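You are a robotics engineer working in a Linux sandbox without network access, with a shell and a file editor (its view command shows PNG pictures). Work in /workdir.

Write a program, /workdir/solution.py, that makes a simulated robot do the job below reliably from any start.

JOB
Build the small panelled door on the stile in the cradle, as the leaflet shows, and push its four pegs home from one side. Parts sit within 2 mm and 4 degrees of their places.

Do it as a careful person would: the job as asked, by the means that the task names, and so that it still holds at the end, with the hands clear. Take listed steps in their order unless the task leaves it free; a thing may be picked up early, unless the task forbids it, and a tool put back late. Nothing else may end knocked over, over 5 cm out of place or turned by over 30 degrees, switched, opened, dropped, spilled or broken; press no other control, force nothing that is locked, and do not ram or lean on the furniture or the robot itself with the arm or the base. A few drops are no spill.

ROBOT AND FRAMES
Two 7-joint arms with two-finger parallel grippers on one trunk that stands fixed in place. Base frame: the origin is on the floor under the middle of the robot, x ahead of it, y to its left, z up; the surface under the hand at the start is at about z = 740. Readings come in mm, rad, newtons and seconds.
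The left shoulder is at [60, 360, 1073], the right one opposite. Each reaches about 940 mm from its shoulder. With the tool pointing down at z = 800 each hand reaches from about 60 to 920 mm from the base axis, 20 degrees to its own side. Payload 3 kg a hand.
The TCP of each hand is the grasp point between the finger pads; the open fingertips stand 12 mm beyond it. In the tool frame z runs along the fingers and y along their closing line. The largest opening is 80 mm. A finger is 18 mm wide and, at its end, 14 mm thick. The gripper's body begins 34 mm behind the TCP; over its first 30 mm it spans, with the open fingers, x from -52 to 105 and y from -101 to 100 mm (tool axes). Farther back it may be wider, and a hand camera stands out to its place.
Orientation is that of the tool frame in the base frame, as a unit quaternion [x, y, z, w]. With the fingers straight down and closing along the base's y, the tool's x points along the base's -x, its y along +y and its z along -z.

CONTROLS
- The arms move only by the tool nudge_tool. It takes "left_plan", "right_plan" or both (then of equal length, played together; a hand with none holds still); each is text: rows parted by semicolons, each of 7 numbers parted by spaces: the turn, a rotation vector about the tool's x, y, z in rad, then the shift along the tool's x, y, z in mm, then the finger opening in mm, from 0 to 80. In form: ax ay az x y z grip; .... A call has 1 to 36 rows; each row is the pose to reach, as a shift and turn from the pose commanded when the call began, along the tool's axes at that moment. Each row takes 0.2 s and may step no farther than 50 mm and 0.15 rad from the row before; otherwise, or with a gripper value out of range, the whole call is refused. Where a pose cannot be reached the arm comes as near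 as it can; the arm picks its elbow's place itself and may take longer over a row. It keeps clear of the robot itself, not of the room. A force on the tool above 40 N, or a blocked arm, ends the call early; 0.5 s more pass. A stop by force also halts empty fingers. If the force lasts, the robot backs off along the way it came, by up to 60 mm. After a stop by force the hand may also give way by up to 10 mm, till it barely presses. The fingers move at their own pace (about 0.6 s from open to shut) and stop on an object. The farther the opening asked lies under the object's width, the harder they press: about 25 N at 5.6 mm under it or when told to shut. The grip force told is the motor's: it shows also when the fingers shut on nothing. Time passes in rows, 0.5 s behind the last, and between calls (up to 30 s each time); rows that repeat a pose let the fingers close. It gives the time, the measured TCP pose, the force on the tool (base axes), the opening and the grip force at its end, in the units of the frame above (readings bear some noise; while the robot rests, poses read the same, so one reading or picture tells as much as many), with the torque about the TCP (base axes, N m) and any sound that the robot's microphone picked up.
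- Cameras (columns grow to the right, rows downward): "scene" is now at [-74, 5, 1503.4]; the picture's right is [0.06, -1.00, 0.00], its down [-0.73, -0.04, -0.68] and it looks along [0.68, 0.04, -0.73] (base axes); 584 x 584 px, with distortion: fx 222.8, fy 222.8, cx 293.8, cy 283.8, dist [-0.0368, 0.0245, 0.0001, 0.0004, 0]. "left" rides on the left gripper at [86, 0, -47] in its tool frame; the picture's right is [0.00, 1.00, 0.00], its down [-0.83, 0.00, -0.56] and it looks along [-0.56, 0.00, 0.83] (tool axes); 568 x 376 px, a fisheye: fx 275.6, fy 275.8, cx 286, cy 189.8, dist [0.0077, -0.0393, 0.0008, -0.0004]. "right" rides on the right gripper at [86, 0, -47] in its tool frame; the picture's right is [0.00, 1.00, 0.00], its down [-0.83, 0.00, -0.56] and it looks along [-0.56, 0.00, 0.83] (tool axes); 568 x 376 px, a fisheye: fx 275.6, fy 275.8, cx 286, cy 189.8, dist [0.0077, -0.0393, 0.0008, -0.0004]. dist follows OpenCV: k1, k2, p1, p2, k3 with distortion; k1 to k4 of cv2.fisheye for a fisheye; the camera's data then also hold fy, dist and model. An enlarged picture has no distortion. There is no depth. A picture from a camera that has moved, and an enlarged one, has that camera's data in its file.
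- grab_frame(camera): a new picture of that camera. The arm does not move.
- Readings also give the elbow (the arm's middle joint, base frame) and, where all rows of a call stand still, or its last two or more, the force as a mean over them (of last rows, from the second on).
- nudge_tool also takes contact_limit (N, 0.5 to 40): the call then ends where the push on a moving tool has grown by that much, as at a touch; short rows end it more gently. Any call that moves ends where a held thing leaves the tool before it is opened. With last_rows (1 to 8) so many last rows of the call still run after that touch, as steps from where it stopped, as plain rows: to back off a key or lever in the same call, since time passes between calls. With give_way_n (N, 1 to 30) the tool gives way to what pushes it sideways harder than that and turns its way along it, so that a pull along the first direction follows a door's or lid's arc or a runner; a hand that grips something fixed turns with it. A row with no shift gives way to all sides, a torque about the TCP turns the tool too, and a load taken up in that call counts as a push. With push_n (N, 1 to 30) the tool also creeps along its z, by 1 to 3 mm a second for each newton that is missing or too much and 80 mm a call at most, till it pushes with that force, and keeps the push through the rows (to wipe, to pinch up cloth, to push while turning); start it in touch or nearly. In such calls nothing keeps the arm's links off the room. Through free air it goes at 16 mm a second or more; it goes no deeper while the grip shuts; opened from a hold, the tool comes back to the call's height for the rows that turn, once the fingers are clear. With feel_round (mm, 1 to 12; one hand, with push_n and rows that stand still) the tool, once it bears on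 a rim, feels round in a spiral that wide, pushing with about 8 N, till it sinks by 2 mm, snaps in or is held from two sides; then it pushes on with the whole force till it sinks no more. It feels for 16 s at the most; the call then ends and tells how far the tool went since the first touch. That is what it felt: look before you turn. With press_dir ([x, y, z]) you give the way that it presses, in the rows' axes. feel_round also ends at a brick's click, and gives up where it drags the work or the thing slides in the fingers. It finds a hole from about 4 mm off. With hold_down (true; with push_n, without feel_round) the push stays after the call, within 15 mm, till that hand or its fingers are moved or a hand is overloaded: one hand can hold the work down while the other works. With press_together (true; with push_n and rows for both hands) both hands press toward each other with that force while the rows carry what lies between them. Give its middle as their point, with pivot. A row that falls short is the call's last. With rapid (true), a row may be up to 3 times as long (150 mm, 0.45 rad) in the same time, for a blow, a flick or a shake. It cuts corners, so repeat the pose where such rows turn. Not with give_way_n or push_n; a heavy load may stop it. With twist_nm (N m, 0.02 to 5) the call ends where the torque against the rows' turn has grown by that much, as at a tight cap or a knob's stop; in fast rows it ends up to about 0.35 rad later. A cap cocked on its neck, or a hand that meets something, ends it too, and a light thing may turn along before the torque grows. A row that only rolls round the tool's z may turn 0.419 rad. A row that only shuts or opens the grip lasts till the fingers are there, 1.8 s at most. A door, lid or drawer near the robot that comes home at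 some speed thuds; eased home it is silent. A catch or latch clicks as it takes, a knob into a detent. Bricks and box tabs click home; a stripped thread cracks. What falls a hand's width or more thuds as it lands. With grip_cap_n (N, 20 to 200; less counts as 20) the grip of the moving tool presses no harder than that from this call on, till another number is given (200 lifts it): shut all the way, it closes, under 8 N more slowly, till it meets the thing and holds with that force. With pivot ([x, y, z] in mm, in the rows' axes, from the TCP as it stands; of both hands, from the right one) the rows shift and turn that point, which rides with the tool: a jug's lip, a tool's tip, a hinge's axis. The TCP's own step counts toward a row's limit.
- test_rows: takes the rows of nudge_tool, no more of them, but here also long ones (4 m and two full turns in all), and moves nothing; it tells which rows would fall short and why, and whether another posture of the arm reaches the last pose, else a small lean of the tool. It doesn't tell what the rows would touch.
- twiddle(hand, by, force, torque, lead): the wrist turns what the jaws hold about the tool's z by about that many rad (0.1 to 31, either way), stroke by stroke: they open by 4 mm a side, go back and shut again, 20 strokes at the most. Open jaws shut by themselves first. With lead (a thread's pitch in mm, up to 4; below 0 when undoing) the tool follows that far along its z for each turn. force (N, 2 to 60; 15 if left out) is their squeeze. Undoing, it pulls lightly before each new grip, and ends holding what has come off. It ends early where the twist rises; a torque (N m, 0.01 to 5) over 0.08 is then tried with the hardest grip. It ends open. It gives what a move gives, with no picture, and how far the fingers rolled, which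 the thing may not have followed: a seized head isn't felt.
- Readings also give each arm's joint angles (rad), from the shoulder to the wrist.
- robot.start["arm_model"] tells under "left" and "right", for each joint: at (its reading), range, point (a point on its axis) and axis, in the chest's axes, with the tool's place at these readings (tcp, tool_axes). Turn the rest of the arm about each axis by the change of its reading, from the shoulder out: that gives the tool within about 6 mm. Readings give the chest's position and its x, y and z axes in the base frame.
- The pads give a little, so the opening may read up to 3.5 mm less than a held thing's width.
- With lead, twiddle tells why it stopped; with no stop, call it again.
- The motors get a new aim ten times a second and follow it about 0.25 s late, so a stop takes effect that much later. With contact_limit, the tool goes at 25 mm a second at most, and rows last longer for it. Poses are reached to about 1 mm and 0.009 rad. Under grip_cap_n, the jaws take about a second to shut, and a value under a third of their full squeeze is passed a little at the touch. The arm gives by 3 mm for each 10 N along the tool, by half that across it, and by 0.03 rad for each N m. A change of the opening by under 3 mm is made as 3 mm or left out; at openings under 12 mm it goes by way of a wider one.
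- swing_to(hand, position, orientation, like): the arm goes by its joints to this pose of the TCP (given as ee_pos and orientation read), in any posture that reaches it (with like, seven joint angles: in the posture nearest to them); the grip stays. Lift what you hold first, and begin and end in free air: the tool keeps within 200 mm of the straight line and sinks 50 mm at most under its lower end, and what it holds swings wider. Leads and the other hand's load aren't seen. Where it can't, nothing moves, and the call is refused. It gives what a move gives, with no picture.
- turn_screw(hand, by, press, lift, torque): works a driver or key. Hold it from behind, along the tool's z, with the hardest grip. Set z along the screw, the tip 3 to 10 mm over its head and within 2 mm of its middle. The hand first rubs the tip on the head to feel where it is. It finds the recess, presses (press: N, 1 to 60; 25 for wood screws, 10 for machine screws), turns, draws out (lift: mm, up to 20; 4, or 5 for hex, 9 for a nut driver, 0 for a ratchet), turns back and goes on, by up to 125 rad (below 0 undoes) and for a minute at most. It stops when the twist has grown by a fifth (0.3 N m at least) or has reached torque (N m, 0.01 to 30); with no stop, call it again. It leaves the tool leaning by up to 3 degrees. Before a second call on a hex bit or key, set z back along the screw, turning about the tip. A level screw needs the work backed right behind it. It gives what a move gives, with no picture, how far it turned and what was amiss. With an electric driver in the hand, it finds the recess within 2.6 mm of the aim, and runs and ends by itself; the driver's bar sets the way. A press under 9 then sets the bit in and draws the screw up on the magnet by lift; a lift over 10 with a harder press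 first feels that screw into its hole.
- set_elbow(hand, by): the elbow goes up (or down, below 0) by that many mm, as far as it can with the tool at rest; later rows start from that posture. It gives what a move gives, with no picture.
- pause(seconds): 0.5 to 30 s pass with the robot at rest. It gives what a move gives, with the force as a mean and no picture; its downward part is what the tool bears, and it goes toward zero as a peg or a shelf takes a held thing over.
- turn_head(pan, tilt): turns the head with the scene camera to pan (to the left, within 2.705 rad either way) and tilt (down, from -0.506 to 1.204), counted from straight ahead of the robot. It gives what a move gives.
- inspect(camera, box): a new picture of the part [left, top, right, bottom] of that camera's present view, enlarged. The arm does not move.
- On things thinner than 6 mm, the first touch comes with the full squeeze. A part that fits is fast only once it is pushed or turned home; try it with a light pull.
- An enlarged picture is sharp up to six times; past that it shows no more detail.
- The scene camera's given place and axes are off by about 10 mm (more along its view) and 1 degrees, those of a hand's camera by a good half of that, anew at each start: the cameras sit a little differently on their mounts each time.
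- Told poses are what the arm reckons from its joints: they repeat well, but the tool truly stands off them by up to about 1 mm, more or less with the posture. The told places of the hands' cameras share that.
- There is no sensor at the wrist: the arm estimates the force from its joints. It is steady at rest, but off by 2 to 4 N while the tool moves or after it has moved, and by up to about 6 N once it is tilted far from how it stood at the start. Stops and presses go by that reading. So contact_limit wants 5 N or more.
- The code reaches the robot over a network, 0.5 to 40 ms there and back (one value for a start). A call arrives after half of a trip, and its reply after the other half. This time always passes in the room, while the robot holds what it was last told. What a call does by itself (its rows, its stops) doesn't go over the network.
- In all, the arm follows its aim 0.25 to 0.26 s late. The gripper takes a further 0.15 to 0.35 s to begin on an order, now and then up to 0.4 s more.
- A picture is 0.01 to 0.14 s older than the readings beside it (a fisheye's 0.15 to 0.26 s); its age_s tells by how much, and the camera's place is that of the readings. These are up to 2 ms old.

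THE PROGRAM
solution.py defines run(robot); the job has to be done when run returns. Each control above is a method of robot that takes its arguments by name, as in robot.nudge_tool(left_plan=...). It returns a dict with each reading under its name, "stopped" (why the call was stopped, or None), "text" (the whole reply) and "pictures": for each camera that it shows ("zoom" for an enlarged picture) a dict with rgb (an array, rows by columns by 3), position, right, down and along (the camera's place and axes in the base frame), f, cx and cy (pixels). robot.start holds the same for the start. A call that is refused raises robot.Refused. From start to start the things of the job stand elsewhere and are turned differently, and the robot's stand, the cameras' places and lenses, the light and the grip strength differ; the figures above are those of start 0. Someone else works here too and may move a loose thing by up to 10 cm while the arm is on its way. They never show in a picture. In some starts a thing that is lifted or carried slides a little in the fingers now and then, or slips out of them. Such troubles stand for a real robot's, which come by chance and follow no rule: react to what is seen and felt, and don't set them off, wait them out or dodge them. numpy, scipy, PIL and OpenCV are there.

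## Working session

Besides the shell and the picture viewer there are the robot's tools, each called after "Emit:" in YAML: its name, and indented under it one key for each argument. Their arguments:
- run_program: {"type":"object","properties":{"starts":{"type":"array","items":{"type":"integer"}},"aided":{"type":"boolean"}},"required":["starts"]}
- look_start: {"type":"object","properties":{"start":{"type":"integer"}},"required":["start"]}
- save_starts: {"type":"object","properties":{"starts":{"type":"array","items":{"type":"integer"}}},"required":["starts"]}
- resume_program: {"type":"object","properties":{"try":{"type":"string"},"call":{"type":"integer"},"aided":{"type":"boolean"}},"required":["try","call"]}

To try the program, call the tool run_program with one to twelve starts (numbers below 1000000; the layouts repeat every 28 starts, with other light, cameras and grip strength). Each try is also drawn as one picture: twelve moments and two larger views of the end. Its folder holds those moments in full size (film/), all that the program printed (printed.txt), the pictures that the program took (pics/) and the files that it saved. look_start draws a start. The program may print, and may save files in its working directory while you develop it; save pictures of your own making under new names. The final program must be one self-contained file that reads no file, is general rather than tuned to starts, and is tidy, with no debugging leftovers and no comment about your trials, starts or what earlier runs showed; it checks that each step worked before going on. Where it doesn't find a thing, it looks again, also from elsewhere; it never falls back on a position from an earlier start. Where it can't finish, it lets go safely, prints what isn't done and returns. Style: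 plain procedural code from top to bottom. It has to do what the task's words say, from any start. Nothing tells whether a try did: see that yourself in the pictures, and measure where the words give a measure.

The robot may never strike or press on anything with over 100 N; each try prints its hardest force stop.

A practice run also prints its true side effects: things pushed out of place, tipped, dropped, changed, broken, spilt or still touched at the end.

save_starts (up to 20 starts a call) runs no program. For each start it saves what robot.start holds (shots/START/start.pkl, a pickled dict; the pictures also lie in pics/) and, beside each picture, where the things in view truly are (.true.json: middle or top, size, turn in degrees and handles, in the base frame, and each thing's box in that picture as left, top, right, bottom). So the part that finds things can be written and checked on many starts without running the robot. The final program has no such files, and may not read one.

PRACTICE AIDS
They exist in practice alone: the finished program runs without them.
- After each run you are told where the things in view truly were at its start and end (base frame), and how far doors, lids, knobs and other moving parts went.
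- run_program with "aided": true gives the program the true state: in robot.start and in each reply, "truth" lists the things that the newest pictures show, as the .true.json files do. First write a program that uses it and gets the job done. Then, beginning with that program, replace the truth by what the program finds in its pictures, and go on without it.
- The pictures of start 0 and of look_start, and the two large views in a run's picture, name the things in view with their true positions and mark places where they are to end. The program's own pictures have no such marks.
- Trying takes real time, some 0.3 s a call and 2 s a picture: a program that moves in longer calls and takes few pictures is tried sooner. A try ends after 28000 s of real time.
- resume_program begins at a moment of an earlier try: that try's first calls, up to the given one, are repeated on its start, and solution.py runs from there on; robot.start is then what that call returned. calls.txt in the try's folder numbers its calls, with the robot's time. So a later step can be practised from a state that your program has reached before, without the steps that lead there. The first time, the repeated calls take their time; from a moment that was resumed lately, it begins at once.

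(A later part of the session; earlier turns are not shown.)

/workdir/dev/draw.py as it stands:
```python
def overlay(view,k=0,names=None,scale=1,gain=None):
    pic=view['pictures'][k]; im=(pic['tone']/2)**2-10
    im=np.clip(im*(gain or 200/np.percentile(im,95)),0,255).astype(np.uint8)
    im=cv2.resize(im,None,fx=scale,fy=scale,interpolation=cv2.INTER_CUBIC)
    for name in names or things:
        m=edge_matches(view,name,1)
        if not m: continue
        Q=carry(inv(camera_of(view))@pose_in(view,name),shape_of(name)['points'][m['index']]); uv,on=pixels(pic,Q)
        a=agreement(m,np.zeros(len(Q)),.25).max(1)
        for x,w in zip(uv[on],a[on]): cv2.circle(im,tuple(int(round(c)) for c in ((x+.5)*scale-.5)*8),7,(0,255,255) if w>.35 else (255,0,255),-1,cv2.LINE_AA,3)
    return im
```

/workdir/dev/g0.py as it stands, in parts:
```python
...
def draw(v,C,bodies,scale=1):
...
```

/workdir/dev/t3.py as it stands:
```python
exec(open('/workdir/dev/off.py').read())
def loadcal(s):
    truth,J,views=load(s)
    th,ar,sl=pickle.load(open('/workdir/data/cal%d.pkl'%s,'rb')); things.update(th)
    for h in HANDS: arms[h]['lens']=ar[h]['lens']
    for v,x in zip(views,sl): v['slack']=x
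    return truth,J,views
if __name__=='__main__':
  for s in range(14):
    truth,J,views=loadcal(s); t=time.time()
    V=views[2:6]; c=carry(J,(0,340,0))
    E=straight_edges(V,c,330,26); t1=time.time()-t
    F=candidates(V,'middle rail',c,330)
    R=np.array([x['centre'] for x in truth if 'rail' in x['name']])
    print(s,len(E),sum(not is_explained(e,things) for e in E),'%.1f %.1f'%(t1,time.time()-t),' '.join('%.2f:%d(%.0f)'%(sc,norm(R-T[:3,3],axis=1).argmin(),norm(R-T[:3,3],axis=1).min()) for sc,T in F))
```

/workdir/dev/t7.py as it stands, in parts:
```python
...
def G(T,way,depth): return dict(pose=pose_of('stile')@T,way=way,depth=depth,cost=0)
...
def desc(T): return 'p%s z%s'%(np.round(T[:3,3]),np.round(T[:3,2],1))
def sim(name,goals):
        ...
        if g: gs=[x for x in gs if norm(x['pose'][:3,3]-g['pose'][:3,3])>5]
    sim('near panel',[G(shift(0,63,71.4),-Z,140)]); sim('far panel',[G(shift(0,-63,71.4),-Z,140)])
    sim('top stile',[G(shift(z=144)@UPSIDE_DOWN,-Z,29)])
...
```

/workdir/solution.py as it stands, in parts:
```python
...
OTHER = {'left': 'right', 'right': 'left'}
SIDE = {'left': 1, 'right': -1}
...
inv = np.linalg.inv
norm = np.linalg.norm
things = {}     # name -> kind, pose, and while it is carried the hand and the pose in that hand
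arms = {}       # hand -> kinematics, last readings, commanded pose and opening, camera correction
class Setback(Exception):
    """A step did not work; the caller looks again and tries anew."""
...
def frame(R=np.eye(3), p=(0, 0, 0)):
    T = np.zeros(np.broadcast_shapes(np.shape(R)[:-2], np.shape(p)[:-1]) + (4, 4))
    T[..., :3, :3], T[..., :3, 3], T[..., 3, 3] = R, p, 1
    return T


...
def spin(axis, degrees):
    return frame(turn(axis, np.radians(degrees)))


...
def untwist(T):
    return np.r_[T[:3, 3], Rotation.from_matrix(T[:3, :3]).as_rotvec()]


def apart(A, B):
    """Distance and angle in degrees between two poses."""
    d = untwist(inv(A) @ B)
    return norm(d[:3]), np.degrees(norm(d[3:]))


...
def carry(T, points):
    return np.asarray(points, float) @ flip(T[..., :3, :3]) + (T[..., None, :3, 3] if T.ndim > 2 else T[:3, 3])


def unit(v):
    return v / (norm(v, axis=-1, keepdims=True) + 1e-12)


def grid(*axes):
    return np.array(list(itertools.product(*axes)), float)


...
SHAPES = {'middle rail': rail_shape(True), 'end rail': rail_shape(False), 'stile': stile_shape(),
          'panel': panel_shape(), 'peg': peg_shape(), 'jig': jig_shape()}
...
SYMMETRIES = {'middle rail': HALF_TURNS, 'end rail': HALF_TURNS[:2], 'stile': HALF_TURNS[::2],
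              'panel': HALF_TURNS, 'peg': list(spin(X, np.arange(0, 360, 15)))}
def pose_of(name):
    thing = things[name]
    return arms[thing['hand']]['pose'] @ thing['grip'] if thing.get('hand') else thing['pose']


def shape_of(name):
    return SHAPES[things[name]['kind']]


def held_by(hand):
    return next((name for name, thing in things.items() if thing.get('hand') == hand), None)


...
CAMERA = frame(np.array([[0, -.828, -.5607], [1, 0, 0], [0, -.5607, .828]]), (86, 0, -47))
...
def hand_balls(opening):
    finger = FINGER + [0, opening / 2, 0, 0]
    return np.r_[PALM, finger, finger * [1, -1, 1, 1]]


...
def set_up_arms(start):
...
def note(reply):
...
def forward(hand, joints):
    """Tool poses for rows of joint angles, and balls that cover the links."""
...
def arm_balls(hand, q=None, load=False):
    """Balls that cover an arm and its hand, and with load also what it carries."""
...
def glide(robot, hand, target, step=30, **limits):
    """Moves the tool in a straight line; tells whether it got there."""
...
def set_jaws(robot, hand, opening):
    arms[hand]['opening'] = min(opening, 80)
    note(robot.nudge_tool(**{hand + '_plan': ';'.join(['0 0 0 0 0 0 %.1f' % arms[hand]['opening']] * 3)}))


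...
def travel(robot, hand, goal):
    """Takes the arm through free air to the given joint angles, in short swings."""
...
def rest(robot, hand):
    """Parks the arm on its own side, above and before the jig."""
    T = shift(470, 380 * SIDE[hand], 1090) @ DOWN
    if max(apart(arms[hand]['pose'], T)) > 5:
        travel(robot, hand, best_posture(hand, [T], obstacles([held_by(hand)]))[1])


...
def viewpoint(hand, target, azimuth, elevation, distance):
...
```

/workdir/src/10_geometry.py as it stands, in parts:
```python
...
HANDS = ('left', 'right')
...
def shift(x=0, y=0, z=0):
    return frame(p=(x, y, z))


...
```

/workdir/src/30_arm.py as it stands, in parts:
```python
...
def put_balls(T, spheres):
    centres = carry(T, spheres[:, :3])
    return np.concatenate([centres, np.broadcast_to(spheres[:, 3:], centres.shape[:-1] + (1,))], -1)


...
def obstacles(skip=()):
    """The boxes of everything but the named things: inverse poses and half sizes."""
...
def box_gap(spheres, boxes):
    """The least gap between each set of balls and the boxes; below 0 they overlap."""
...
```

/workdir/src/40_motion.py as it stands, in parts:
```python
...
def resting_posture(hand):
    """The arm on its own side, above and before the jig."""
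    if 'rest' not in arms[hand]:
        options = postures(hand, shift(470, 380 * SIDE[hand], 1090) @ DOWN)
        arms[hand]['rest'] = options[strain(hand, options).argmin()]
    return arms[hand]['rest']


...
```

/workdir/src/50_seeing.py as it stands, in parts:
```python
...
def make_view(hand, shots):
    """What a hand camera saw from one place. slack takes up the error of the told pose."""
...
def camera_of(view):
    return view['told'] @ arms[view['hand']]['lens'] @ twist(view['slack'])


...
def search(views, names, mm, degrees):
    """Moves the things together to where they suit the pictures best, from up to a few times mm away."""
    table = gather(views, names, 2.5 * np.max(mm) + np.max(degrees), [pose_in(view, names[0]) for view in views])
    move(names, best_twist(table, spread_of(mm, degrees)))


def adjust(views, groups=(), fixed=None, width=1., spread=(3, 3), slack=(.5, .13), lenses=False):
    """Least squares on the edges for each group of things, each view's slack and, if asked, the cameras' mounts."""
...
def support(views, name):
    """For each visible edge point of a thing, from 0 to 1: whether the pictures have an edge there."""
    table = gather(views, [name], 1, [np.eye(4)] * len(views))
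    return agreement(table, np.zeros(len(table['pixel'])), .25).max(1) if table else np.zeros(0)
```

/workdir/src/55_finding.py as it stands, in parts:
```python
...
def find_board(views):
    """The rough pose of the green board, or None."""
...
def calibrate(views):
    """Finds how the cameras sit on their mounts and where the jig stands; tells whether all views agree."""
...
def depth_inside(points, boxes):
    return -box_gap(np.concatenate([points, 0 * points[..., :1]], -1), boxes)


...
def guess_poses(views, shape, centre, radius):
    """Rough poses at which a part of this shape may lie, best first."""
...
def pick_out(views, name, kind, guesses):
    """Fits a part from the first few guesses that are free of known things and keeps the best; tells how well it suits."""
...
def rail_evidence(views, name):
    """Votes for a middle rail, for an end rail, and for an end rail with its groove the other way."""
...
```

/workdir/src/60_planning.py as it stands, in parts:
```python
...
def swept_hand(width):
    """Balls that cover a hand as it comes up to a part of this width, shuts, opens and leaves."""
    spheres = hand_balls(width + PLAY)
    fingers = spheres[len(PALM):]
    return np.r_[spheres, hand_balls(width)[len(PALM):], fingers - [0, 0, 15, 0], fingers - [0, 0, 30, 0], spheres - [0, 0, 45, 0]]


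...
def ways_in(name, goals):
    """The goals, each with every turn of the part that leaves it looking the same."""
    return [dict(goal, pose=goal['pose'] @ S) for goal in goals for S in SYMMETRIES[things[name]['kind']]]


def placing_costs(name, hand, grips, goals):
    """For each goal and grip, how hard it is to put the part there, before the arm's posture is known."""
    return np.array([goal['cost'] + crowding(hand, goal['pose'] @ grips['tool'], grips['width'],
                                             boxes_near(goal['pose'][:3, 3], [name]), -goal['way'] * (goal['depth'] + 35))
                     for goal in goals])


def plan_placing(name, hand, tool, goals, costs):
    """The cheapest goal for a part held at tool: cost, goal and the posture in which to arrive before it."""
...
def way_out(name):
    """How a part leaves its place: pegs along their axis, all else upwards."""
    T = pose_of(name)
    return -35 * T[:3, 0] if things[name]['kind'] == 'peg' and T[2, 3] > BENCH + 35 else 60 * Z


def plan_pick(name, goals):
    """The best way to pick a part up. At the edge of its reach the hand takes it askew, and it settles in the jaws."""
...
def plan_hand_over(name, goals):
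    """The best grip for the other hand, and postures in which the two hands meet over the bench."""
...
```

```bash
cd /workdir; cat > /tmp/d.py <<'E'
import sys; sys.argv=['x','5']
src=open('/workdir/dev/t7.py').read().replace("sim('far panel',[G(shift(0,-63,71.4),-Z,140)])","break")
exec(src)
name='far panel'; goals=ways_in(name,[G(shift(0,-63,71.4),-Z,140)]); g=GRIPS['panel']
for h in HANDS:
    c=placing_costs(name,h,g,goals)
    for k in np.flatnonzero(np.isfinite(c[0])):
        print(h,desc(goals[0]['pose']@g['tool'][k]),np.round((goals[0]['pose']@g['tool'][k])[:3,0],1),round(c[0,k],2),plan_placing(name,h,g['tool'][k],goals[:1],c[:1,k])[0])
T=goals[0]['pose']@g['tool']; up=T[:,2,3]>goals[0]['pose'][2,3]
gap=box_gap(put_balls(T,swept_hand(14)),obstacles([name]))
for k in np.flatnonzero(up&(T[:,1,0]*0+T[:,1,2]>-.01))[::2]: print(desc(T[k]),np.round(T[k,:3,0],1),gap[k])
E
python3 /tmp/d.py
```

```text
{'middle rail': 788, 'end rail': 788, 'stile': 288, 'panel': 192, 'peg': 18}
5 80.0
   r0 pick left w40 sk0 p[718. 406. 806.] z[ 0.5  0.  -0.9] place 0.1 p[785.  80. 888.] z[ 1.  0. -0.] 0.1s
   r2 pick left w40 sk0 p[696. 333. 796.] z[-0.3  0.  -1. ] place 0.0 p[789. -46. 849.] z[ 1.   0.  -0.3] 0.1s
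   r1 pick left w40 sk0 p[805. 507. 769.] z[ 0.2 -0.4 -0.9] place 0.3 p[785. 206. 887.] z[1.  0.  0.3] 0.1s
   near panel pick right w14 sk0 p[ 820. -218.  844.] z[-0. -0. -1.] -> left w14 place 0.0 p[790. 165. 899.] z[-0. -0. -1.] 0.2s
p[790.  -8. 897.] z[-0.  1. -0.] [0. 0. 1.] -23.100002
p[790.  -8. 896.] z[-0.   1.   0.3] [ 0.  -0.3  1. ] -25.042233
p[790.  -5. 900.] z[-0. -0. -1.] [ 0. -1.  0.] 9.442404
p[790.  -6. 900.] z[-0.   0.3 -1. ] [ 0.  -1.  -0.3] -5.428275
p[790.  -8. 897.] z[-0.   1.  -0.3] [-0.  -0.3 -1. ] -25.042233
p[790.  -8. 902.] z[-0.  1. -0.] [-0. -0. -1.] -23.100002
p[790.  -5. 905.] z[-0. -0. -1.] [-0.  1. -0.] -0.5999756
p[790.  -6. 905.] z[-0.   0.3 -1. ] [-0.   1.   0.3] -10.791504
p[790.  -7. 904.] z[-0.   0.5 -0.9] [0.  0.9 0.5] -17.236511
p[790.  -8. 902.] z[-0.   1.  -0.3] [0.  0.3 1. ] -22.847229
p[790.   9. 900.] z[-0. -0. -1.] [-0.  1. -0.] -4.5999756
p[790.   8. 900.] z[-0.   0.3 -1. ] [-0.   1.   0.3] -10.999939
p[790.   9. 905.] z[-0. -0. -1.] [-0.  1. -0.] 0.22523499
p[790.   8. 905.] z[-0.   0.3 -1. ] [-0.   1.   0.3] -10.999939
p[790.   7. 904.] z[-0.   0.5 -0.9] [0.  0.9 0.5] -11.0
p[790.  17. 900.] z[-0. -0. -1.] [-0.  1. -0.] -2.2491965
p[790.  16. 900.] z[-0.   0.3 -1. ] [-0.   1.   0.3] -11.0
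p[790.  17. 905.] z[-0. -0. -1.] [-0.  1. -0.] 1.4599276
p[790.  16. 905.] z[-0.   0.3 -1. ] [-0.   1.   0.3] -10.999939
p[790.  15. 904.] z[-0.   0.5 -0.9] [0.  0.9 0.5] -11.0
p[790.  25. 900.] z[-0. -0. -1.] [-0.  1. -0.] 5.335739
p[790.  24. 900.] z[-0.   0.3 -1. ] [-0.   1.   0.3] -8.720459
p[790.  25. 905.] z[-0. -0. -1.] [-0.  1. -0.] 7.183486
p[790.  24. 905.] z[-0.   0.3 -1. ] [-0.   1.   0.3] -7.5676346
p[790.  23. 904.] z[-0.   0.5 -0.9] [-0.  -0.9 -0.5] -0.65771484
p[790.  39. 900.] z[-0. -0. -1.] [ 0. -1.  0.] -5.5999146
p[790.  38. 899.] z[-0.   0.3 -1. ] [ 0.  -1.  -0.3] -15.3081665
p[790.  39. 905.] z[-0. -0. -1.] [ 0. -1.  0.] -0.5999756
p[790.  38. 904.] z[-0.   0.3 -1. ] [ 0.  -1.  -0.3] -15.308159
```

```bash
cd /workdir; cat > src/65_looking.py <<'E'
# ---------------------------------------------------------------- looking

def look(robot, hand, *subjects):
    """A wide picture from where the hand stands, or one round the first set of points, and one round each further set."""
    note(robot.pause(seconds=.5))
    shots = []
    for points in subjects:
        low, high = np.array([98, 0]), np.array([474, 376])
        if points is not None:
            Q = carry(inv(arms[hand]['pose'] @ CAMERA @ arms[hand]['lens']), points)
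            uv = np.clip((286, 190) + 276 * unit(Q[:, :2]) * np.arctan2(norm(Q[:, :2], axis=1), Q[:, 2])[:, None], low, high)
            half = np.clip(np.ptp(uv, axis=0).max() / 2 + 8, 48, 150)
            middle = np.clip((uv.min(0) + uv.max(0)) / 2, low + half, high - half)
            low, high = middle - half, middle + half
        shots.append(robot.inspect(camera=hand, box=[int(v) for v in (*low, *high)])['pictures']['zoom'])
    return make_view(hand, shots)


def corners_of(name):
    return carry(pose_of(name), shape_of(name)['corners'])


def patch(centre, radius):
    return centre + grid((-radius, radius), (-radius, radius), [0])


def survey(robot, hand, centre, radius, sides):
    """Views of a round area from several sides, each an azimuth and an elevation."""
    views = []
    rest(robot, OTHER[hand])
    for azimuth, elevation in sides:
        posture = viewpoint(hand, patch(centre, radius / 2), azimuth, elevation, 190 + radius)
        if posture is not None:
            travel(robot, hand, posture)
            views.append(look(robot, hand, patch(centre, radius), *(patch(p, radius * .4) for p in patch(centre, radius * .4))))
    return views


def rail_sides():
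    return (0, 68), (60, 55), (-45, 50), (-95, 60)


def find_jig(robot):
    """Finds the jig with the parts that stand on it, and calibrates the cameras. Returns the left hand's views."""
    for hand in HANDS:
        rest(robot, hand)
    for pan in (0, 20, -20):
        views = []
        for hand in HANDS:
            if pan:
                glide(robot, hand, forward(hand, resting_posture(hand))[0] @ spin(Z, pan) @ spin(Y, 15))
            views.append(look(robot, hand, None))
        board = find_board(views)
        if board is not None:
            things['jig'] = dict(kind='jig', pose=board)
            things.update({name: dict(kind=kind, pose=board @ T) for name, (kind, T) in ON_THE_JIG.items()})
            views = survey(robot, 'right', carry(board, (-20, -230, 40)), 150, ((0, 35), (-55, 55), (70, 55), (0, 80)))
            left = survey(robot, 'left', carry(board, (-10, 330, 20)), 210, rail_sides())
            if calibrate(views + left):
                return left
    raise Setback('the jig was not found')


def weigh_rails(views, names):
    """Adds what the views tell of holes and grooves, then makes one rail the middle one and turns the grooves right."""
    rails = [name for name in things if 'rail' in name]
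    for name in names:
        things[name]['votes'] = things[name].get('votes', 0) + rail_evidence(views, name)
    middle = max(rails, key=lambda name: things[name]['votes'][0] - things[name]['votes'][1:].max())
    for name in rails:
        thing, key = things[name], 'grip' if things[name].get('hand') else 'pose'
        if not thing.get('joint'):
            thing['kind'] = 'middle rail' if name == middle else 'end rail'
            if thing['kind'] == 'end rail' and thing['votes'][2] > thing['votes'][1]:
                thing[key], thing['votes'] = thing[key] @ spin(Z, 180), thing['votes'][[0, 2, 1]]


def find_parts(robot, kinds, centre, views=()):
    """Looks for loose parts, given as name -> kind: near the centre first, then over the whole bench."""
    areas = [centre] + list(carry(pose_of('jig'), grid((-60, -260), (330, 0, -330), [20])))
    for area in areas[:1] + sorted(areas[1:], key=lambda p: norm(p - centre)):
        if not views:
            views = survey(robot, 'left' if area[1] > 0 else 'right', area, 210, ((0, 68), (60, 55), (-60, 55), (0, 45)))
            adjust(views)
        guesses = {}
        for name, kind in kinds.items():
            if name not in things:
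                guesses[kind] = guesses.get(kind) or guess_poses(views, SHAPES[kind], area, 330)
                if pick_out(views, name, kind, guesses[kind]) > FOUND and 'rail' in name:
                    things[name]['votes'] = rail_evidence(views, name)
        if all(name in things for name in kinds):
            adjust(views, [[name] for name in kinds])
            return weigh_rails(views, [])
        views = ()
    raise Setback('not found: ' + ', '.join(name for name in kinds if name not in things))


def refit(views, name, mm=2, degrees=2):
    """Measures a part anew near where it is thought to be; tells how well it then suits the pictures."""
    adjust(views, fixed=[other for other in things if other != name])
    search(views, [name], mm, degrees)
    for width in (1, .6):
        adjust(views, [[name]], width=width, spread=(1.5, 1.5))
    votes = support(views, name)
    return votes.sum() / (len(votes) + 10)


def as_told(view):
    """Takes a pose in the room to the pose that the viewing arm must be told to get there."""
    return view['told'] @ arms[view['hand']]['lens'] @ inv(camera_of(view))
E
cat > src/70_handling.py <<'E'
# ---------------------------------------------------------------- handling a part

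SEEN = .38


def push(robot, hand, way, distance, force):
    """Moves slowly along the way until the force is met; tells whether it went the whole distance."""
    legs = int(np.ceil(distance / 50))
    return all(glide(robot, hand, frame(p=way * distance / legs) @ arms[hand]['aim'], 1.5, contact_limit=force)
               for _ in range(legs))


def check_hold(name):
    """Raises a setback if the jaws have lost the part."""
    thing = things[name]
    if thing.get('hand') and arms[thing['hand']]['gap'] < min(thing['width'] - 4.5, thing['width'] / 2 + 1):
        thing.update(pose=pose_of(name), hand=None, lost=True)
        raise Setback('the %s slipped out of the jaws' % name)


def release(robot, hand):
    """Opens the jaws a little and backs out."""
    name = held_by(hand)
    if name:
        things[name].update(pose=pose_of(name), hand=None)
    set_jaws(robot, hand, max(arms[hand]['gap'] + PLAY + 1, 13))
    glide(robot, hand, arms[hand]['aim'] @ shift(z=-45), 8)


def take(robot, name, plan):
    """Looks at the part from close by and shuts the jaws on it, where it lies or in the other hand."""
    hand, thing = plan['hand'], things[name]
    set_jaws(robot, hand, plan['width'] + PLAY + abs(plan['skew']) / 3)
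    travel(robot, hand, plan['posture'])
    check_hold(name)
    expected = pose_of(name)
    view = look(robot, hand, None, corners_of(name))
    if refit([view], name) < SEEN:
        thing['lost'] = True
        raise Setback('the %s is not where it was' % name)
    if max(apart(expected, pose_of(name))) > 5:
        raise Setback('the %s has moved' % name)
    target = as_told(view) @ pose_of(name) @ plan['tool'] @ shift(z=3) @ spin(X, plan['skew']) @ shift(z=-3)
    glide(robot, hand, target @ shift(z=-45))
    if not glide(robot, hand, target, 4, contact_limit=10):
        glide(robot, hand, target @ shift(z=-STAND_OFF))
        raise Setback('the hand met something on its way to the %s' % name)
    set_jaws(robot, hand, 0)
    if not -4.5 < arms[hand]['gap'] - plan['width'] < 2 + abs(plan['skew']) / 3:
        release(robot, hand)
        raise Setback('the jaws did not close on the %s' % name)
    giver, stroke = thing.get('hand'), way_out(name)
    thing.update(hand=hand, grip=inv(plan['tool']), width=plan['width'])
    if giver:
        release(robot, giver)
        rest(robot, giver)
    else:
        glide(robot, hand, frame(p=stroke) @ arms[hand]['aim'], 4)
    check_hold(name)


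def study_grip(robot, name):
    """Measures how the part sits in the hand; a rail also shows its groove and hole well from here."""
    view = look(robot, things[name]['hand'], None, corners_of(name))
    refit([view], name)
    if 'rail' in name:
        weigh_rails([view], [name])


def bring(robot, name, goals):
    """Picks the part up and passes it on until a hand can carry it before one of the goals. Returns that goal."""
    thing, kind = things[name], things[name]['kind']
    goals = ways_in(name, goals)
    if not thing.get('hand'):
        plan = plan_pick(name, goals)
        if not plan:
            raise Setback('no grip on the %s' % name)
        rest(robot, OTHER[plan['hand']])
        take(robot, name, plan)
    for _ in range(4):
        study_grip(robot, name)
        if thing['kind'] != kind:
            raise Setback('the %s is of the other kind' % name)
        hand, tool = thing['hand'], inv(thing['grip'])
        costs = placing_costs(name, hand, dict(tool=tool[None], width=np.array([thing['width']])), goals)[:, 0]
        _, goal, posture = plan_placing(name, hand, tool, goals, costs)
        if goal:
            rest(robot, OTHER[hand])
            travel(robot, hand, posture)
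            check_hold(name)
            return goal
        plan = plan_hand_over(name, goals)
        if not plan:
            break
        rest(robot, plan['hand'])
        travel(robot, hand, plan['offer'])
        take(robot, name, plan)
    raise Setback('no way to bring the %s to its place' % name)


def largest_gap(name, A, B):
    """How far the farthest corner of a part moves from one pose to the other."""
    return norm(carry(A, shape_of(name)['corners']) - carry(B, shape_of(name)['corners']), axis=1).max()


def post_watcher(robot, name, goal):
    """Takes the free hand to where its camera sees the joint from another side; returns that hand or None."""
    hand = things[name]['hand']
    watcher, seated = OTHER[hand], goal['pose'] @ inv(things[name]['grip'])
    strokes = [frame(p=-goal['way'] * goal['depth'] * k) @ seated for k in (0, .5, 1)] + [seated @ shift(z=-45)]
    keep_off = np.concatenate([put_balls(T, hand_balls(50)) for T in strokes] + [arm_balls(hand) + [*goal['way'] * 35, 15]])
    points = carry(frame(p=-goal['way'] * goal['depth'] / 2) @ goal['pose'], shape_of(name)['skin'][::4])
    azimuth = 20 if things[name]['kind'] in ('panel', 'stile') else 55
    for distance in (270, 340, 420):
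        posture = viewpoint(watcher, points, azimuth * SIDE[hand], 28, distance, keep_off)
        if posture is not None:
            set_jaws(robot, watcher, 80)
            travel(robot, watcher, posture)
            return watcher


def look_at_joint(robot, name, goal, hands):
    part = corners_of(name)
    mouth = part[(part @ goal['way']).argsort()[-4:]].mean(0) + grid(*[(-30, 30)] * 3)
    return [look(robot, hand, None, part, mouth) for hand in hands if hand]


def line_up(robot, name, goal, watcher):
    """Brings the part to just before its joint, by sight."""
    hand, before = things[name]['hand'], frame(p=-goal['way'] * (goal['depth'] + 5))
    for attempt in range(5):
        views = look_at_joint(robot, name, goal, (hand, watcher))
        check_hold(name)
        if refit(views, name, *((3, 4) if attempt == 0 else (1, 1))) < SEEN:
            raise Setback('the %s is not seen in the hand' % name)
        error = largest_gap(name, pose_of(name), before @ goal['pose'])
        glide(robot, hand, before @ goal['pose'] @ inv(pose_of(name)) @ arms[hand]['aim'], 6)
        if error < 1.2:
            return
    raise Setback('the %s would not line up' % name)


def insert(robot, name, goal):
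    """Pushes the held part into its joint and lets go."""
    hand, way = things[name]['hand'], goal['way']
    watcher = post_watcher(robot, name, goal)
    for _ in range(3):
        line_up(robot, name, goal, watcher)
        for force in (8, 22):
            missing = (goal['pose'][:3, 3] - pose_of(name)[:3, 3]) @ way
            if force == 8 or 1 < missing < goal['depth'] - 5:
                push(robot, hand, way, missing + force / 4 * (not goal['short']), force)
        missing = (goal['pose'][:3, 3] - pose_of(name)[:3, 3]) @ way
        if missing < 4:
            release(robot, hand)
            things[name]['pose'] = frame(p=way * goal['short']) @ goal['pose']
            return refit(look_at_joint(robot, name, goal, (hand, watcher)), name)
        glide(robot, hand, frame(p=-way * (goal['depth'] + 8 - missing)) @ arms[hand]['aim'], 3)
    raise Setback('the %s would not go in' % name)
E
cat > src/80_job.py <<'E'
# ---------------------------------------------------------------- the job

JOINTS = {'middle rail': ('middle rail', shift(z=72), -Z, 29),
          'left end rail': ('end rail', shift(0, 126.1, 72) @ spin(Z, 180), -Z, 29),
          'right end rail': ('end rail', shift(0, -126.1, 72), -Z, 29),
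          'left panel': ('panel', shift(0, 63, 71.4), -Z, 140),
          'right panel': ('panel', shift(0, -63, 71.4), -Z, 140),
          'top stile': ('stile', shift(z=144) @ UPSIDE_DOWN, -Z, 29),
          'lower left peg': ('peg', shift(-11, 126.1, 5.1), X, 21),
          'lower right peg': ('peg', shift(-11, -126.1, 5.1), X, 21),
          'upper left peg': ('peg', shift(-11, 126.1, 139), X, 21),
          'upper right peg': ('peg', shift(-11, -126.1, 139), X, 21)}


def goals_for(joints):
    """Where a part has to go. A panel may be let go a little short, to slide down the rest of its grooves."""
    stile, goals = pose_of('stile'), []
    for joint in joints:
        kind, T, way, depth = JOINTS[joint]
        way = stile[:3, :3] @ way
        for short in (0, 8, 16, 24) if kind == 'panel' else [0]:
            goals.append(dict(joint=joint, pose=frame(p=-way * short) @ stile @ T, way=way, depth=depth - short,
                              short=short, cost=short / 12))
    return goals


def loose(kind=None):
    return [name for name, thing in things.items()
            if name not in ('jig', 'stile') and not thing.get('joint') and kind in (None, thing['kind'])]


def lying_on(name):
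    """The loose parts that are in the way of lifting this one."""
    skin = carry(pose_of(name), shape_of(name)['skin'])
    swept = np.concatenate([skin + z * Z for z in range(8, 60, 8)])
    return [other for other in loose() if other != name and not things[name].get('hand')
            and depth_inside(swept, obstacles(set(things) - {other})) > 0 and pose_of(other)[2, 3] > pose_of(name)[2, 3]]


def put_aside(robot, name):
    """Lays a part on a free spot of the board."""
    shape, boxes, goals = shape_of(name), obstacles([name]), []
    for x, y, yaw in grid((-135, -110, 0, 50), np.arange(-400, 401, 40), np.arange(0, 180, 30)):
        T = pose_of('jig') @ shift(x, y, 12) @ spin(Z, yaw) @ spin(Y, -90) @ shift(shape['boxes'][0, 1, 0])
        skin = carry(T, shape['skin'])
        room = -depth_inside(skin * [1, 1, 0] + [0, 0, BENCH + 46], boxes)
        if room > 18 and -depth_inside(skin + 12 * Z, boxes) > 11 and abs(carry(inv(pose_of('jig')), skin)[:, :2] / (170, 430)).max() < 1:
            goals.append(dict(pose=T, way=-Z, depth=20, cost=norm(T[:3, 3] - pose_of(name)[:3, 3]) / 300 + 10 / room))
    goals = sorted(goals, key=lambda goal: goal['cost'])[:12]
    goal = bring(robot, name, goals + [dict(goal, pose=goal['pose'] @ spin(Z, 180)) for goal in goals])
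    hand = things[name]['hand']
    study_grip(robot, name)
    glide(robot, hand, shift(z=8) @ goal['pose'] @ inv(things[name]['grip']), 8)
    push(robot, hand, -Z, 10, 6)
    release(robot, hand)
    refit([look(robot, hand, None, corners_of(name))], name)


def fit_next(robot, kind):
    """Fits one loose part of this kind."""
    name = min(loose(kind), key=lambda name: (not things[name].get('hand'), len(lying_on(name))))
    for other in loose():
        if other != name and things[other].get('hand'):
            return put_aside(robot, other)
    cover = lying_on(name)
    if cover:
        return put_aside(robot, (lying_on(cover[0]) or cover)[0])
    taken = [thing.get('joint') for thing in things.values()]
    joints = [joint for joint in JOINTS if JOINTS[joint][0] == kind and joint not in taken]
    goal = bring(robot, name, goals_for(joints[:1] if kind == 'peg' else joints))
    insert(robot, name, goal)
    things[name]['joint'] = goal['joint']


def find_lost(robot):
    for name in [name for name in things if things[name].get('lost')]:
        thing = things.pop(name)
        find_parts(robot, {name: thing['kind']}, thing['pose'][:3, 3] * [1, 1, 0] + (BENCH + 30) * Z)


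def run(robot):
    set_up_arms(robot.start)
    views = find_jig(robot)
    find_parts(robot, {'rail %d' % k: 'middle rail' for k in (1, 2, 3)}, carry(pose_of('jig'), (-10, 330, 20)), views)
    setbacks = 0
    for kind in ('middle rail', 'end rail', 'panel', 'stile', 'peg'):
        while loose(kind) and setbacks < 3:
            try:
                find_lost(robot)
                fit_next(robot, kind)
            except Setback as setback:
                print(setback)
                setbacks += 1
    for hand in HANDS:
        rest(robot, hand)
E
cat > dev/debug.py <<'E'


import time, os, pickle, traceback
from PIL import Image
np.set_printoptions(precision=2,suppress=True,linewidth=170)
_t0=time.time(); _n=[0]; _calls=[0]; _truth={}; _rt=[0]
def say(*a): print('[%4.0f %3d]'%(time.time()-_t0,_calls[0]),*a,flush=True)
def pv(T): return untwist(T)*[1,1,1,57.3,57.3,57.3]
def save_sheet(ims,tag):
    _n[0]+=1; M=np.concatenate(ims,1); Image.fromarray(M).save('v%03d_%s.jpg'%(_n[0],tag.replace(' ','_')),quality=85); return _n[0]
def wrap(fn,after=None,before=None):
    f=globals()[fn]
    def g(*a,**k):
        b=before(*a,**k) if before else None
        r=f(*a,**k)
        if after: after(r,b,*a,**k)
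        return r
    globals()[fn]=g
def _refit(r,b,views,name,*a,**k):
    ims=[overlay(v,i) for v in views for i in range(min(2,len(v['pictures'])))] if SHEETS else None
    n=save_sheet(ims,name) if SHEETS else 0
    say(' refit v%d'%n,name,'score %.2f'%r,'n',[len(support([v],name)) for v in views],'moved',pv(inv(b)@pose_of(name)),'at',pose_of(name)[:3,3],'slack',np.array([norm(v['slack'][:3]) for v in views]))
SHEETS=True
wrap('refit',_refit,lambda views,name,*a,**k: pose_of(name))
wrap('take',None,lambda robot,name,plan: say('take',name,things[name]['kind'],plan['hand'],'w',plan['width'],'skew',plan['skew'],'tcp in part',plan['tool'][:3,3],'z',(pose_of(name)@plan['tool'])[:3,2],'from',things[name].get('hand')))
wrap('set_jaws',lambda r,b,robot,hand,o: o==0 and say(' gap',hand,arms[hand]['gap'],'F',arms[hand]['force']))
wrap('push',lambda r,b,robot,hand,way,d,f: say(' push',hand,'asked %.1f went %.1f'%(d,(arms[hand]['pose'][:3,3]-b)@way),'limit',f,r,'F',arms[hand]['force']),lambda robot,hand,*a: arms[hand]['pose'][:3,3])
wrap('insert',None,lambda robot,name,goal: say('insert',name,goal.get('joint'),things[name]['hand'],'short',goal['short'],'z',arms[things[name]['hand']]['pose'][:3,2]))
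wrap('put_aside',None,lambda robot,name: say('put aside',name))
wrap('weigh_rails',lambda *a: say(' votes',{n:(t['kind'][:3],np.round(t['votes']-t['votes'].max()).tolist()) for n,t in things.items() if 'rail' in n and not t.get('joint')}))
wrap('pick_out',lambda r,b,views,name,*a: say(' pick_out',name,'%.2f'%r,pose_of(name)[:3,3] if name in things else ''))
wrap('calibrate',lambda r,b,views: say('calibrated',r,pv(pose_of('jig')),[pv(arms[h]['lens']) for h in HANDS],np.array([support([v],'jig').mean() for v in views])))
wrap('after_move',lambda r,b,hand,reply,aim: (not r) and say('   short',hand,reply['stopped'],pv(inv(aim)@arms[hand]['pose']),'F',arms[hand]['force'],reply.get('sound','')))
class Spy:
    def __init__(s,r): s.r=r; s.start=r.start; s.Refused=r.Refused
    def __getattr__(s,k):
        f=getattr(s.r,k)
        def g(**kw):
            t=time.time(); rep=f(**kw); _calls[0]+=1; _rt[0]+=time.time()-t
            for l in rep.get('text','').split('\n'):
                if any(w in l.lower() for w in ('sound','heard','thud','click','left the','slip')): say('   TEXT',l[:200])
            return rep
        return g
_run=run
def run(robot):
    try: _run(Spy(robot))
    except Exception: traceback.print_exc(); print(traceback.format_exc())
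    say('end; robot time',round(_rt[0]))
    if 'stile' in things:
        for n,t in things.items():
            if t.get('joint'): say(n,t['joint'],min((pv(inv(pose_of('stile')@JOINTS[t['joint']][1]@S)@t['pose']) for S in SYMMETRIES[t['kind']]),key=lambda v:norm(v[3:])))
E
cat > build.sh <<'E'
#!/bin/bash
cd /workdir
if [ "$1" = final ]; then cat src/*.py > solution.py; else cat src/*.py dev/draw.py dev/debug.py $@ > solution.py; fi
python3 -c "import ast;ast.parse(open('solution.py').read())"
E
chmod +x build.sh; ./build.sh; time python3 -c "import solution"
```

```text
real	0m1.894s
user	0m2.458s
sys	0m0.124s
```

Emit:
run_program:
  starts: [6]

```text
start 6: the program ran to its end; ended at 441 s after 391 calls; force stops 0; side effects: panel door panel1 is still touched; picture: runs/009_start6/film.png
truly, at the start (base frame, mm): end rail middle [805.0, 291.0, 763.0], turned -180.0 degrees; end rail middle [873.0, 110.0, 763.0], turned 92.0 degrees; middle rail middle [717.0, 155.0, 795.0], turned 96.0 degrees; raised panel middle [820.0, -410.0, 812.0], turned -90.0 degrees; raised panel middle [895.0, -410.0, 812.0], turned -90.0 degrees; grooved stile middle [672.0, -110.0, 772.0], turned -90.0 degrees; door peg middle [723.0, -355.0, 792.0], turned -90.0 degrees; door peg middle [723.0, -395.0, 792.0], turned -90.0 degrees; door peg middle [723.0, -435.0, 792.0], turned -90.0 degrees; door peg middle [723.0, -475.0, 792.0], turned -90.0 degrees; grooved stile middle [790.0, -120.0, 796.0], turned -90.0 degrees
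truly, at the end (base frame, mm): end rail middle [789.0, -246.0, 868.0], turned 90.0 degrees; end rail middle [789.0, 6.0, 868.0], turned -90.0 degrees; middle rail middle [789.0, -120.0, 868.0], turned 90.0 degrees; raised panel middle [789.0, -184.0, 868.0], turned -90.0 degrees; raised panel middle [467.0, -381.0, 1028.0], turned 0.0 degrees; grooved stile middle [671.0, -110.0, 772.0], turned -90.0 degrees; door peg middle [722.0, -355.0, 792.0], turned -90.0 degrees; door peg middle [722.0, -395.0, 792.0], turned -90.0 degrees; door peg middle [721.0, -435.0, 792.0], turned -90.0 degrees; door peg middle [721.0, -475.0, 792.0], turned -90.0 degrees; grooved stile middle [789.0, -120.0, 796.0], turned -90.0 degrees
07] at [ 820.55 -410.6   812.69] slack [0.22]
[ 402 309]  gap right 13.8 F [-1.4 -0.5  2.4]
[ 408 313]  refit v22 near panel score 0.81 n [275] moved [-0.36  0.44 -1.05 -0.5   0.27 -0.15] at [ 820.62 -410.03  871.8 ] slack [0.34]
[ 411 315] insert near panel right panel right short 0 z [ 0.01  0.   -1.  ]
[ 422 326]  refit v23 near panel score 0.63 n [262, 478] moved [ 0.45 -0.03  1.09  0.16 -0.07 -0.31] at [ 790.93 -182.34 1042.33] slack [0.47 0.46]
[ 429 335]  refit v24 near panel score 0.66 n [267, 479] moved [-0.21 -0.29 -0.21 -0.08 -0.12  0.11] at [ 790.88 -183.92 1013.74] slack [0.23 0.64]
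[ 436 344]  refit v25 near panel score 0.66 n [265, 479] moved [ 0.3   0.17 -0.22  0.02  0.11 -0.07] at [ 789.86 -183.07 1013.2 ] slack [0.41 0.73]
[ 468 348]    short right stopped in row 33 (right hand): the force on the tool changed by as much as was asked; the commanded pose now lies on the row's line, as far along as the tool got [-0.02  0.03 -3.94  0.18  0.24  0.04] F [-2.2 -1.5  2.2] 
[ 468 348]  push right asked 147.4 went 144.3 limit 8 False F [-2.2 -1.5  2.2]
[ 470 349]    short right None [-0.52 -0.45 -6.52 -0.08  0.24  0.08] F [-4.7 -1.6 12. ] 
[ 470 349]  push right asked 6.6 went 0.1 limit 22 False F [-4.7 -1.6 12. ]
[ 473 351]    short right None [ 0.5   0.39  6.7   0.   -0.49  0.  ] F [-0.7 -0.3  0.4] 
[ 478 359]  refit v26 near panel score 0.61 n [161, 330] moved [ 0.7  -0.63  0.46 -0.29 -0.71  0.08] at [ 791.21 -183.53  868.23] slack [0.55 0.75]
[ 480 361] take far panel panel right w 14.0 skew -12 tcp in part [ 0.    8.78 31.9 ] z [ 0.   -0.26 -0.97] from None
[ 484 368]  refit v27 far panel score 0.74 n [402] moved [ 0.18 -0.57 -0.16 -0.04  0.1  -0.  ] at [ 895.75 -410.43  811.67] slack [0.69]
[ 488 371]  gap right 16.5 F [-1.1 -2.1  1.6]
[ 496 375]  refit v28 far panel score 0.29 n [161] moved [-1.98  0.37  1.11  0.11  5.62  2.51] at [ 899.14 -410.11  871.85] slack [1.63]
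[ 500 378] take far panel panel left w 14.0 skew 0 tcp in part [  0.  -8. -32.] z [ 0.01 -1.   -0.04] from right
[ 508 385]  refit v29 far panel score 0.39 n [424] moved [-0.99  0.61 -0.91 -4.29  2.09 -4.07] at [599.15 -35.15 930.18] slack [0.81]
the far panel has moved
[ 516 391] end; robot time 469
[ 516 391] near panel right panel [ 0.7  -0.63  0.46 -0.29 -0.71  0.08]
[ 516 391] rail 1 left end rail [-0.1   0.11  0.08 -0.06  0.01 -0.29]
[ 516 391] rail 3 right end rail [ 0.14  0.51 -0.1  -0.09  0.04 -0.46]
[ 516 391] rail 2 middle rail [-0.16  0.3  -0.09 -0.16  0.02  0.01]
```

```bash
cd /workdir; cut -c1-230 runs/009_start6/printed.txt | head -75; ls runs/009_start6 | head -50 | tr '\n' ' '
```

```text
[  63  70] calibrated True [ 790.56 -119.85  740.4     0.03   -0.03    0.01] [array([ 7.18,  0.47, -4.91,  0.31,  0.82, -0.77]), array([-0.52, -1.78, -7.74,  0.13, -0.14, -0.32])] [0.78 0.78 0.69 0.75 0.7  0.68 0.71 0.81]
[  73  70]  pick_out rail 1 0.71 [873.34 109.97 763.94]
[  74  70]  pick_out rail 2 0.69 [717.29 155.23 796.02]
[  75  70]  pick_out rail 3 0.69 [805.27 291.02 763.75]
[  75  70]  votes {'rail 1': ('end', [-66.0, 0.0, -89.0]), 'rail 2': ('mid', [0.0, -42.0, -68.0]), 'rail 3': ('end', [-42.0, 0.0, -73.0])}
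[  75  70] take rail 2 middle rail left w 40.0 skew 0 tcp in part [-4.6  0.  21.5] z [ 0.5   0.05 -0.87] from None
[  89  76]  refit v1 rail 2 score 0.88 n [259] moved [ 0.32 -0.07 -0.36  0.    0.01 -0.2 ] at [717.87 155.53 795.52] slack [0.68]
[  94  79]  gap left 40.2 F [-0.4 -0.5  0.3]
[ 100  83]  refit v2 rail 2 score 0.76 n [150] moved [-0.09 -0.1  -0.45  0.39  0.13 -0.74] at [717.82 155.28 855.71] slack [0.46]
[ 100  83]  votes {'rail 1': ('end', [-66.0, 0.0, -89.0]), 'rail 2': ('mid', [0.0, -41.0, -65.0]), 'rail 3': ('end', [-42.0, 0.0, -73.0])}
[ 106  85]    TEXT heard: thud
[ 106  85]    TEXT stopped (left hand): the held thing left the tool; the commanded pose is now the measured one
[ 106  85]    short left stopped (left hand): the held thing left the tool; the commanded pose is now the measured one [ -85.73   83.23 -120.19   -4.65  -12.42  -38.13] F [-0.5 -1.5  1.4] 
the left arm stopped on its way: stopped (left hand): the held thing left the tool; the commanded pose is now the measured one
[ 109  88]  refit v3 rail 2 score 0.32 n [130] moved [-0.57 -0.4   2.46 -1.89 -1.35  1.53] at [ 640.12 -217.41  923.39] slack [0.77]
[ 109  88]  votes {'rail 1': ('end', [-66.0, 0.0, -89.0]), 'rail 2': ('mid', [0.0, -43.0, -65.0]), 'rail 3': ('end', [-42.0, 0.0, -73.0])}
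the rail 2 slipped out of the jaws
[ 148 123]  pick_out rail 2 0.49 [ 718.32 -273.28  768.87]
[ 148 123]  votes {'rail 1': ('end', [-66.0, 0.0, -89.0]), 'rail 3': ('end', [-42.0, 0.0, -73.0]), 'rail 2': ('mid', [0.0, -107.0, -15.0])}
[ 148 123] take rail 2 middle rail right w 22.0 skew 0 tcp in part [  0.   -12.9  -20.78] z [ 0.13  0.23 -0.96] from None
[ 159 129]  refit v4 rail 2 score 0.85 n [465] moved [-0.34 -0.53  1.89 -0.25  0.24  0.55] at [ 718.33 -271.69  772.69] slack [0.27]
[ 164 132]  gap right 21.9 F [-1.4  0.1  1.8]
[ 172 136]  refit v5 rail 2 score 0.79 n [226] moved [ 0.12  1.13  0.69 -0.1   0.05 -0.06] at [ 719.06 -271.75  832.02] slack [0.22]
[ 172 136]  votes {'rail 1': ('end', [-66.0, 0.0, -89.0]), 'rail 3': ('end', [-42.0, 0.0, -73.0]), 'rail 2': ('mid', [0.0, -122.0, -15.0])}
[ 179 138] insert rail 2 middle rail right short 0 z [ 0.    0.97 -0.26]
[ 196 149]  refit v6 rail 2 score 0.82 n [227, 509] moved [ 0.15  0.    0.39  0.27 -0.06 -0.25] at [ 790.75 -120.03  932.1 ] slack [0.9  0.55]
[ 206 158]  refit v7 rail 2 score 0.80 n [226, 502] moved [-0.01 -0.08  0.2  -0.03 -0.02 -0.06] at [ 789.99 -119.74  902.02] slack [0.99 0.54]
[ 217 160]  push right asked 35.6 went 33.6 limit 8 True F [-0.9  2.1  7. ]
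[ 226 170]  refit v8 rail 2 score 0.81 n [445, 448] moved [-0.16  0.3  -0.09 -0.16  0.02  0.01] at [ 790.65 -119.6   868.49] slack [0.92 0.42]
[ 229 172] take rail 1 end rail left w 40.0 skew 0 tcp in part [8.6 0.  1.5] z [ 0.5   0.02 -0.87] from None
[ 233 178]  refit v9 rail 1 score 0.89 n [264] moved [ 0.22  0.02  0.04 -0.01  0.01  0.2 ] at [873.59 110.18 763.96] slack [0.66]
[ 238 181]  gap left 39.9 F [ 0.5 -1.3  1.5]
[ 246 185]  refit v10 rail 1 score 0.85 n [169] moved [-0.17  0.13 -0.56  0.02 -0.2  -0.52] at [873.18 109.94 823.74] slack [0.69]
[ 246 185]  votes {'rail 1': ('end', [-69.0, 0.0, -89.0]), 'rail 3': ('end', [-42.0, 0.0, -73.0])}
[ 254 188] insert rail 1 left end rail left short 0 z [ 0.87  0.01 -0.5 ]
[ 268 199]  refit v11 rail 1 score 0.73 n [164, 356] moved [-0.67 -0.26  1.19  0.02  0.21  0.19] at [791.04   6.72 933.67] slack [0.73 0.34]
[ 278 208]  refit v12 rail 1 score 0.76 n [168, 288] moved [-0.24 -0.24 -0.59  0.03  0.13 -0.09] at [790.49   5.81 901.99] slack [0.73 0.37]
[ 289 210]  push left asked 36.1 went 34.2 limit 8 True F [-2.   0.2  4.7]
[ 297 220]  refit v13 rail 1 score 0.74 n [195, 347] moved [-0.1   0.11  0.08 -0.06  0.01 -0.29] at [790.58   6.09 868.54] slack [1.13 0.29]
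[ 299 222] take rail 3 end rail left w 40.0 skew 0 tcp in part [-1.  0. 40.] z [ 0. -0. -1.] from None
[ 305 230]  refit v14 rail 3 score 0.77 n [239] moved [-0.17 -0.19  0.01  0.03 -0.12  0.77] at [805.68 291.31 763.92] slack [0.55]
[ 310 233]  gap left 39.9 F [-0.1  0.6  2. ]
[ 316 237]  refit v15 rail 3 score 0.87 n [171] moved [ 0.81 -0.54 -0.09 -0.05  0.03 -0.57] at [805.92 291.42 823.12] slack [0.56]
[ 316 237]  votes {'rail 3': ('end', [-43.0, 0.0, -73.0])}
[ 324 241] take rail 3 end rail right w 40.0 skew 0 tcp in part [ 4.12  0.   -2.12] z [ 0.25  0.96 -0.13] from left
[ 333 248]  refit v16 rail 3 score 0.79 n [195] moved [ 0.29 -0.11 -0.4   0.3   0.22  0.35] at [600.44 -36.35 930.54] slack [0.42]
[ 338 251]  gap right 39.9 F [-3.2  2.2  2.8]
[ 348 259]  refit v17 rail 3 score 0.83 n [139] moved [-0.28 -0.08 -0.19 -0.25 -0.37  0.05] at [600.43 -36.41 930.06] slack [0.35]
[ 348 259]  votes {'rail 3': ('end', [-51.0, 0.0, -83.0])}
[ 356 264] insert rail 3 right end rail right short 0 z [ 0.7  -0.01 -0.71]
[ 367 275]  refit v18 rail 3 score 0.77 n [139, 359] moved [-0.46 -0.42 -0.54  0.38  0.3   0.03] at [ 790.95 -246.13  932.48] slack [0.7  0.46]
[ 375 284]  refit v19 rail 3 score 0.77 n [139, 298] moved [-0.02  0.04  0.1   0.02 -0.01  0.08] at [ 790.79 -246.43  902.53] slack [0.8  0.39]
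[ 384 286]  push right asked 36.2 went 34.2 limit 8 True F [-2.1 -5.2  7. ]
[ 391 296]  refit v20 rail 3 score 0.75 n [158, 386] moved [ 0.14  0.51 -0.1  -0.09  0.04 -0.46] at [ 790.38 -245.49  868.45] slack [0.84 0.51]
[ 393 298] take near panel panel right w 14.0 skew 0 tcp in part [  0. -22.  32.] z [ 0.  0. -1.] from None
[ 398 306]  refit v21 near panel score 0.71 n [363] moved [-0.03 -0.72  0.9   0.11 -0.11 -0.07] at [ 820.55 -410.6   812.69] slack [0.22]
[ 402 309]  gap right 13.8 F [-1.4 -0.5  2.4]
[ 408 313]  refit v22 near panel score 0.81 n [275] moved [-0.36  0.44 -1.05 -0.5   0.27 -0.15] at [ 820.62 -410.03  871.8 ] slack [0.34]
[ 411 315] insert near panel right panel right short 0 z [ 0.01  0.   -1.  ]
[ 422 326]  refit v23 near panel score 0.63 n [262, 478] moved [ 0.45 -0.03  1.09  0.16 -0.07 -0.31] at [ 790.93 -182.34 1042.33] slack [0.47 0.46]
[ 429 335]  refit v24 near panel score 0.66 n [267, 479] moved [-0.21 -0.29 -0.21 -0.08 -0.12  0.11] at [ 790.88 -183.92 1013.74] slack [0.23 0.64]
[ 436 344]  refit v25 near panel score 0.66 n [265, 479] moved [ 0.3   0.17 -0.22  0.02  0.11 -0.07] at [ 789.86 -183.07 1013.2 ] slack [0.41 0.73]
[ 468 348]    short right stopped in row 33 (right hand): the force on the tool changed by as much as was asked; the commanded pose now lies on the row's line, as far along as the tool got [-0.02  0.03 -3.94  0.18  0.24  0.04] F [
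[ 468 348]  push right asked 147.4 went 144.3 limit 8 False F [-2.2 -1.5  2.2]
[ 470 349]    short right None [-0.52 -0.45 -6.52 -0.08  0.24  0.08] F [-4.7 -1.6 12. ] 
[ 470 349]  push right asked 6.6 went 0.1 limit 22 False F [-4.7 -1.6 12. ]
[ 473 351]    short right None [ 0.5   0.39  6.7   0.   -0.49  0.  ] F [-0.7 -0.3  0.4] 
[ 478 359]  refit v26 near panel score 0.61 n [161, 330] moved [ 0.7  -0.63  0.46 -0.29 -0.71  0.08] at [ 791.21 -183.53  868.23] slack [0.55 0.75]
[ 480 361] take far panel panel right w 14.0 skew -12 tcp in part [ 0.    8.78 31.9 ] z [ 0.   -0.26 -0.97] from None
[ 484 368]  refit v27 far panel score 0.74 n [402] moved [ 0.18 -0.57 -0.16 -0.04  0.1  -0.  ] at [ 895.75 -410.43  811.67] slack [0.69]
[ 488 371]  gap right 16.5 F [-1.1 -2.1  1.6]
[ 496 375]  refit v28 far panel score 0.29 n [161] moved [-1.98  0.37  1.11  0.11  5.62  2.51] at [ 899.14 -410.11  871.85] slack [1.63]
[ 500 378] take far panel panel left w 14.0 skew 0 tcp in part [  0.  -8. -32.] z [ 0.01 -1.   -0.04] from right
[ 508 385]  refit v29 far panel score 0.39 n [424] moved [-0.99  0.61 -0.91 -4.29  2.09 -4.07] at [599.15 -35.15 930.18] slack [0.81]
the far panel has moved
calls.txt film film.png pics printed.txt solution.py v001_rail_2.jpg v002_rail_2.jpg v003_rail_2.jpg v004_rail_2.jpg v005_rail_2.jpg v006_rail_2.jpg v007_rail_2.jpg v008_rail_2.jpg v009_rail_1.jpg v010_rail_1.jpg v011_rail_1.jpg v012_rail_1.jpg v013_rail_1.jpg v014_rail_3.jpg v015_rail_3.jpg v016_rail_3.jpg v017_rail_3.jpg v018_rail_3.jpg v019_rail_3.jpg v020_rail_3.jpg v021_near_panel.jpg v022_near_panel.jpg v023_near_panel.jpg v024_near_panel.jpg v025_near_panel.jpg v026_near_panel.jpg v027_far_panel.jpg v028_far_panel.jpg v029_far_panel.jpg 
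```

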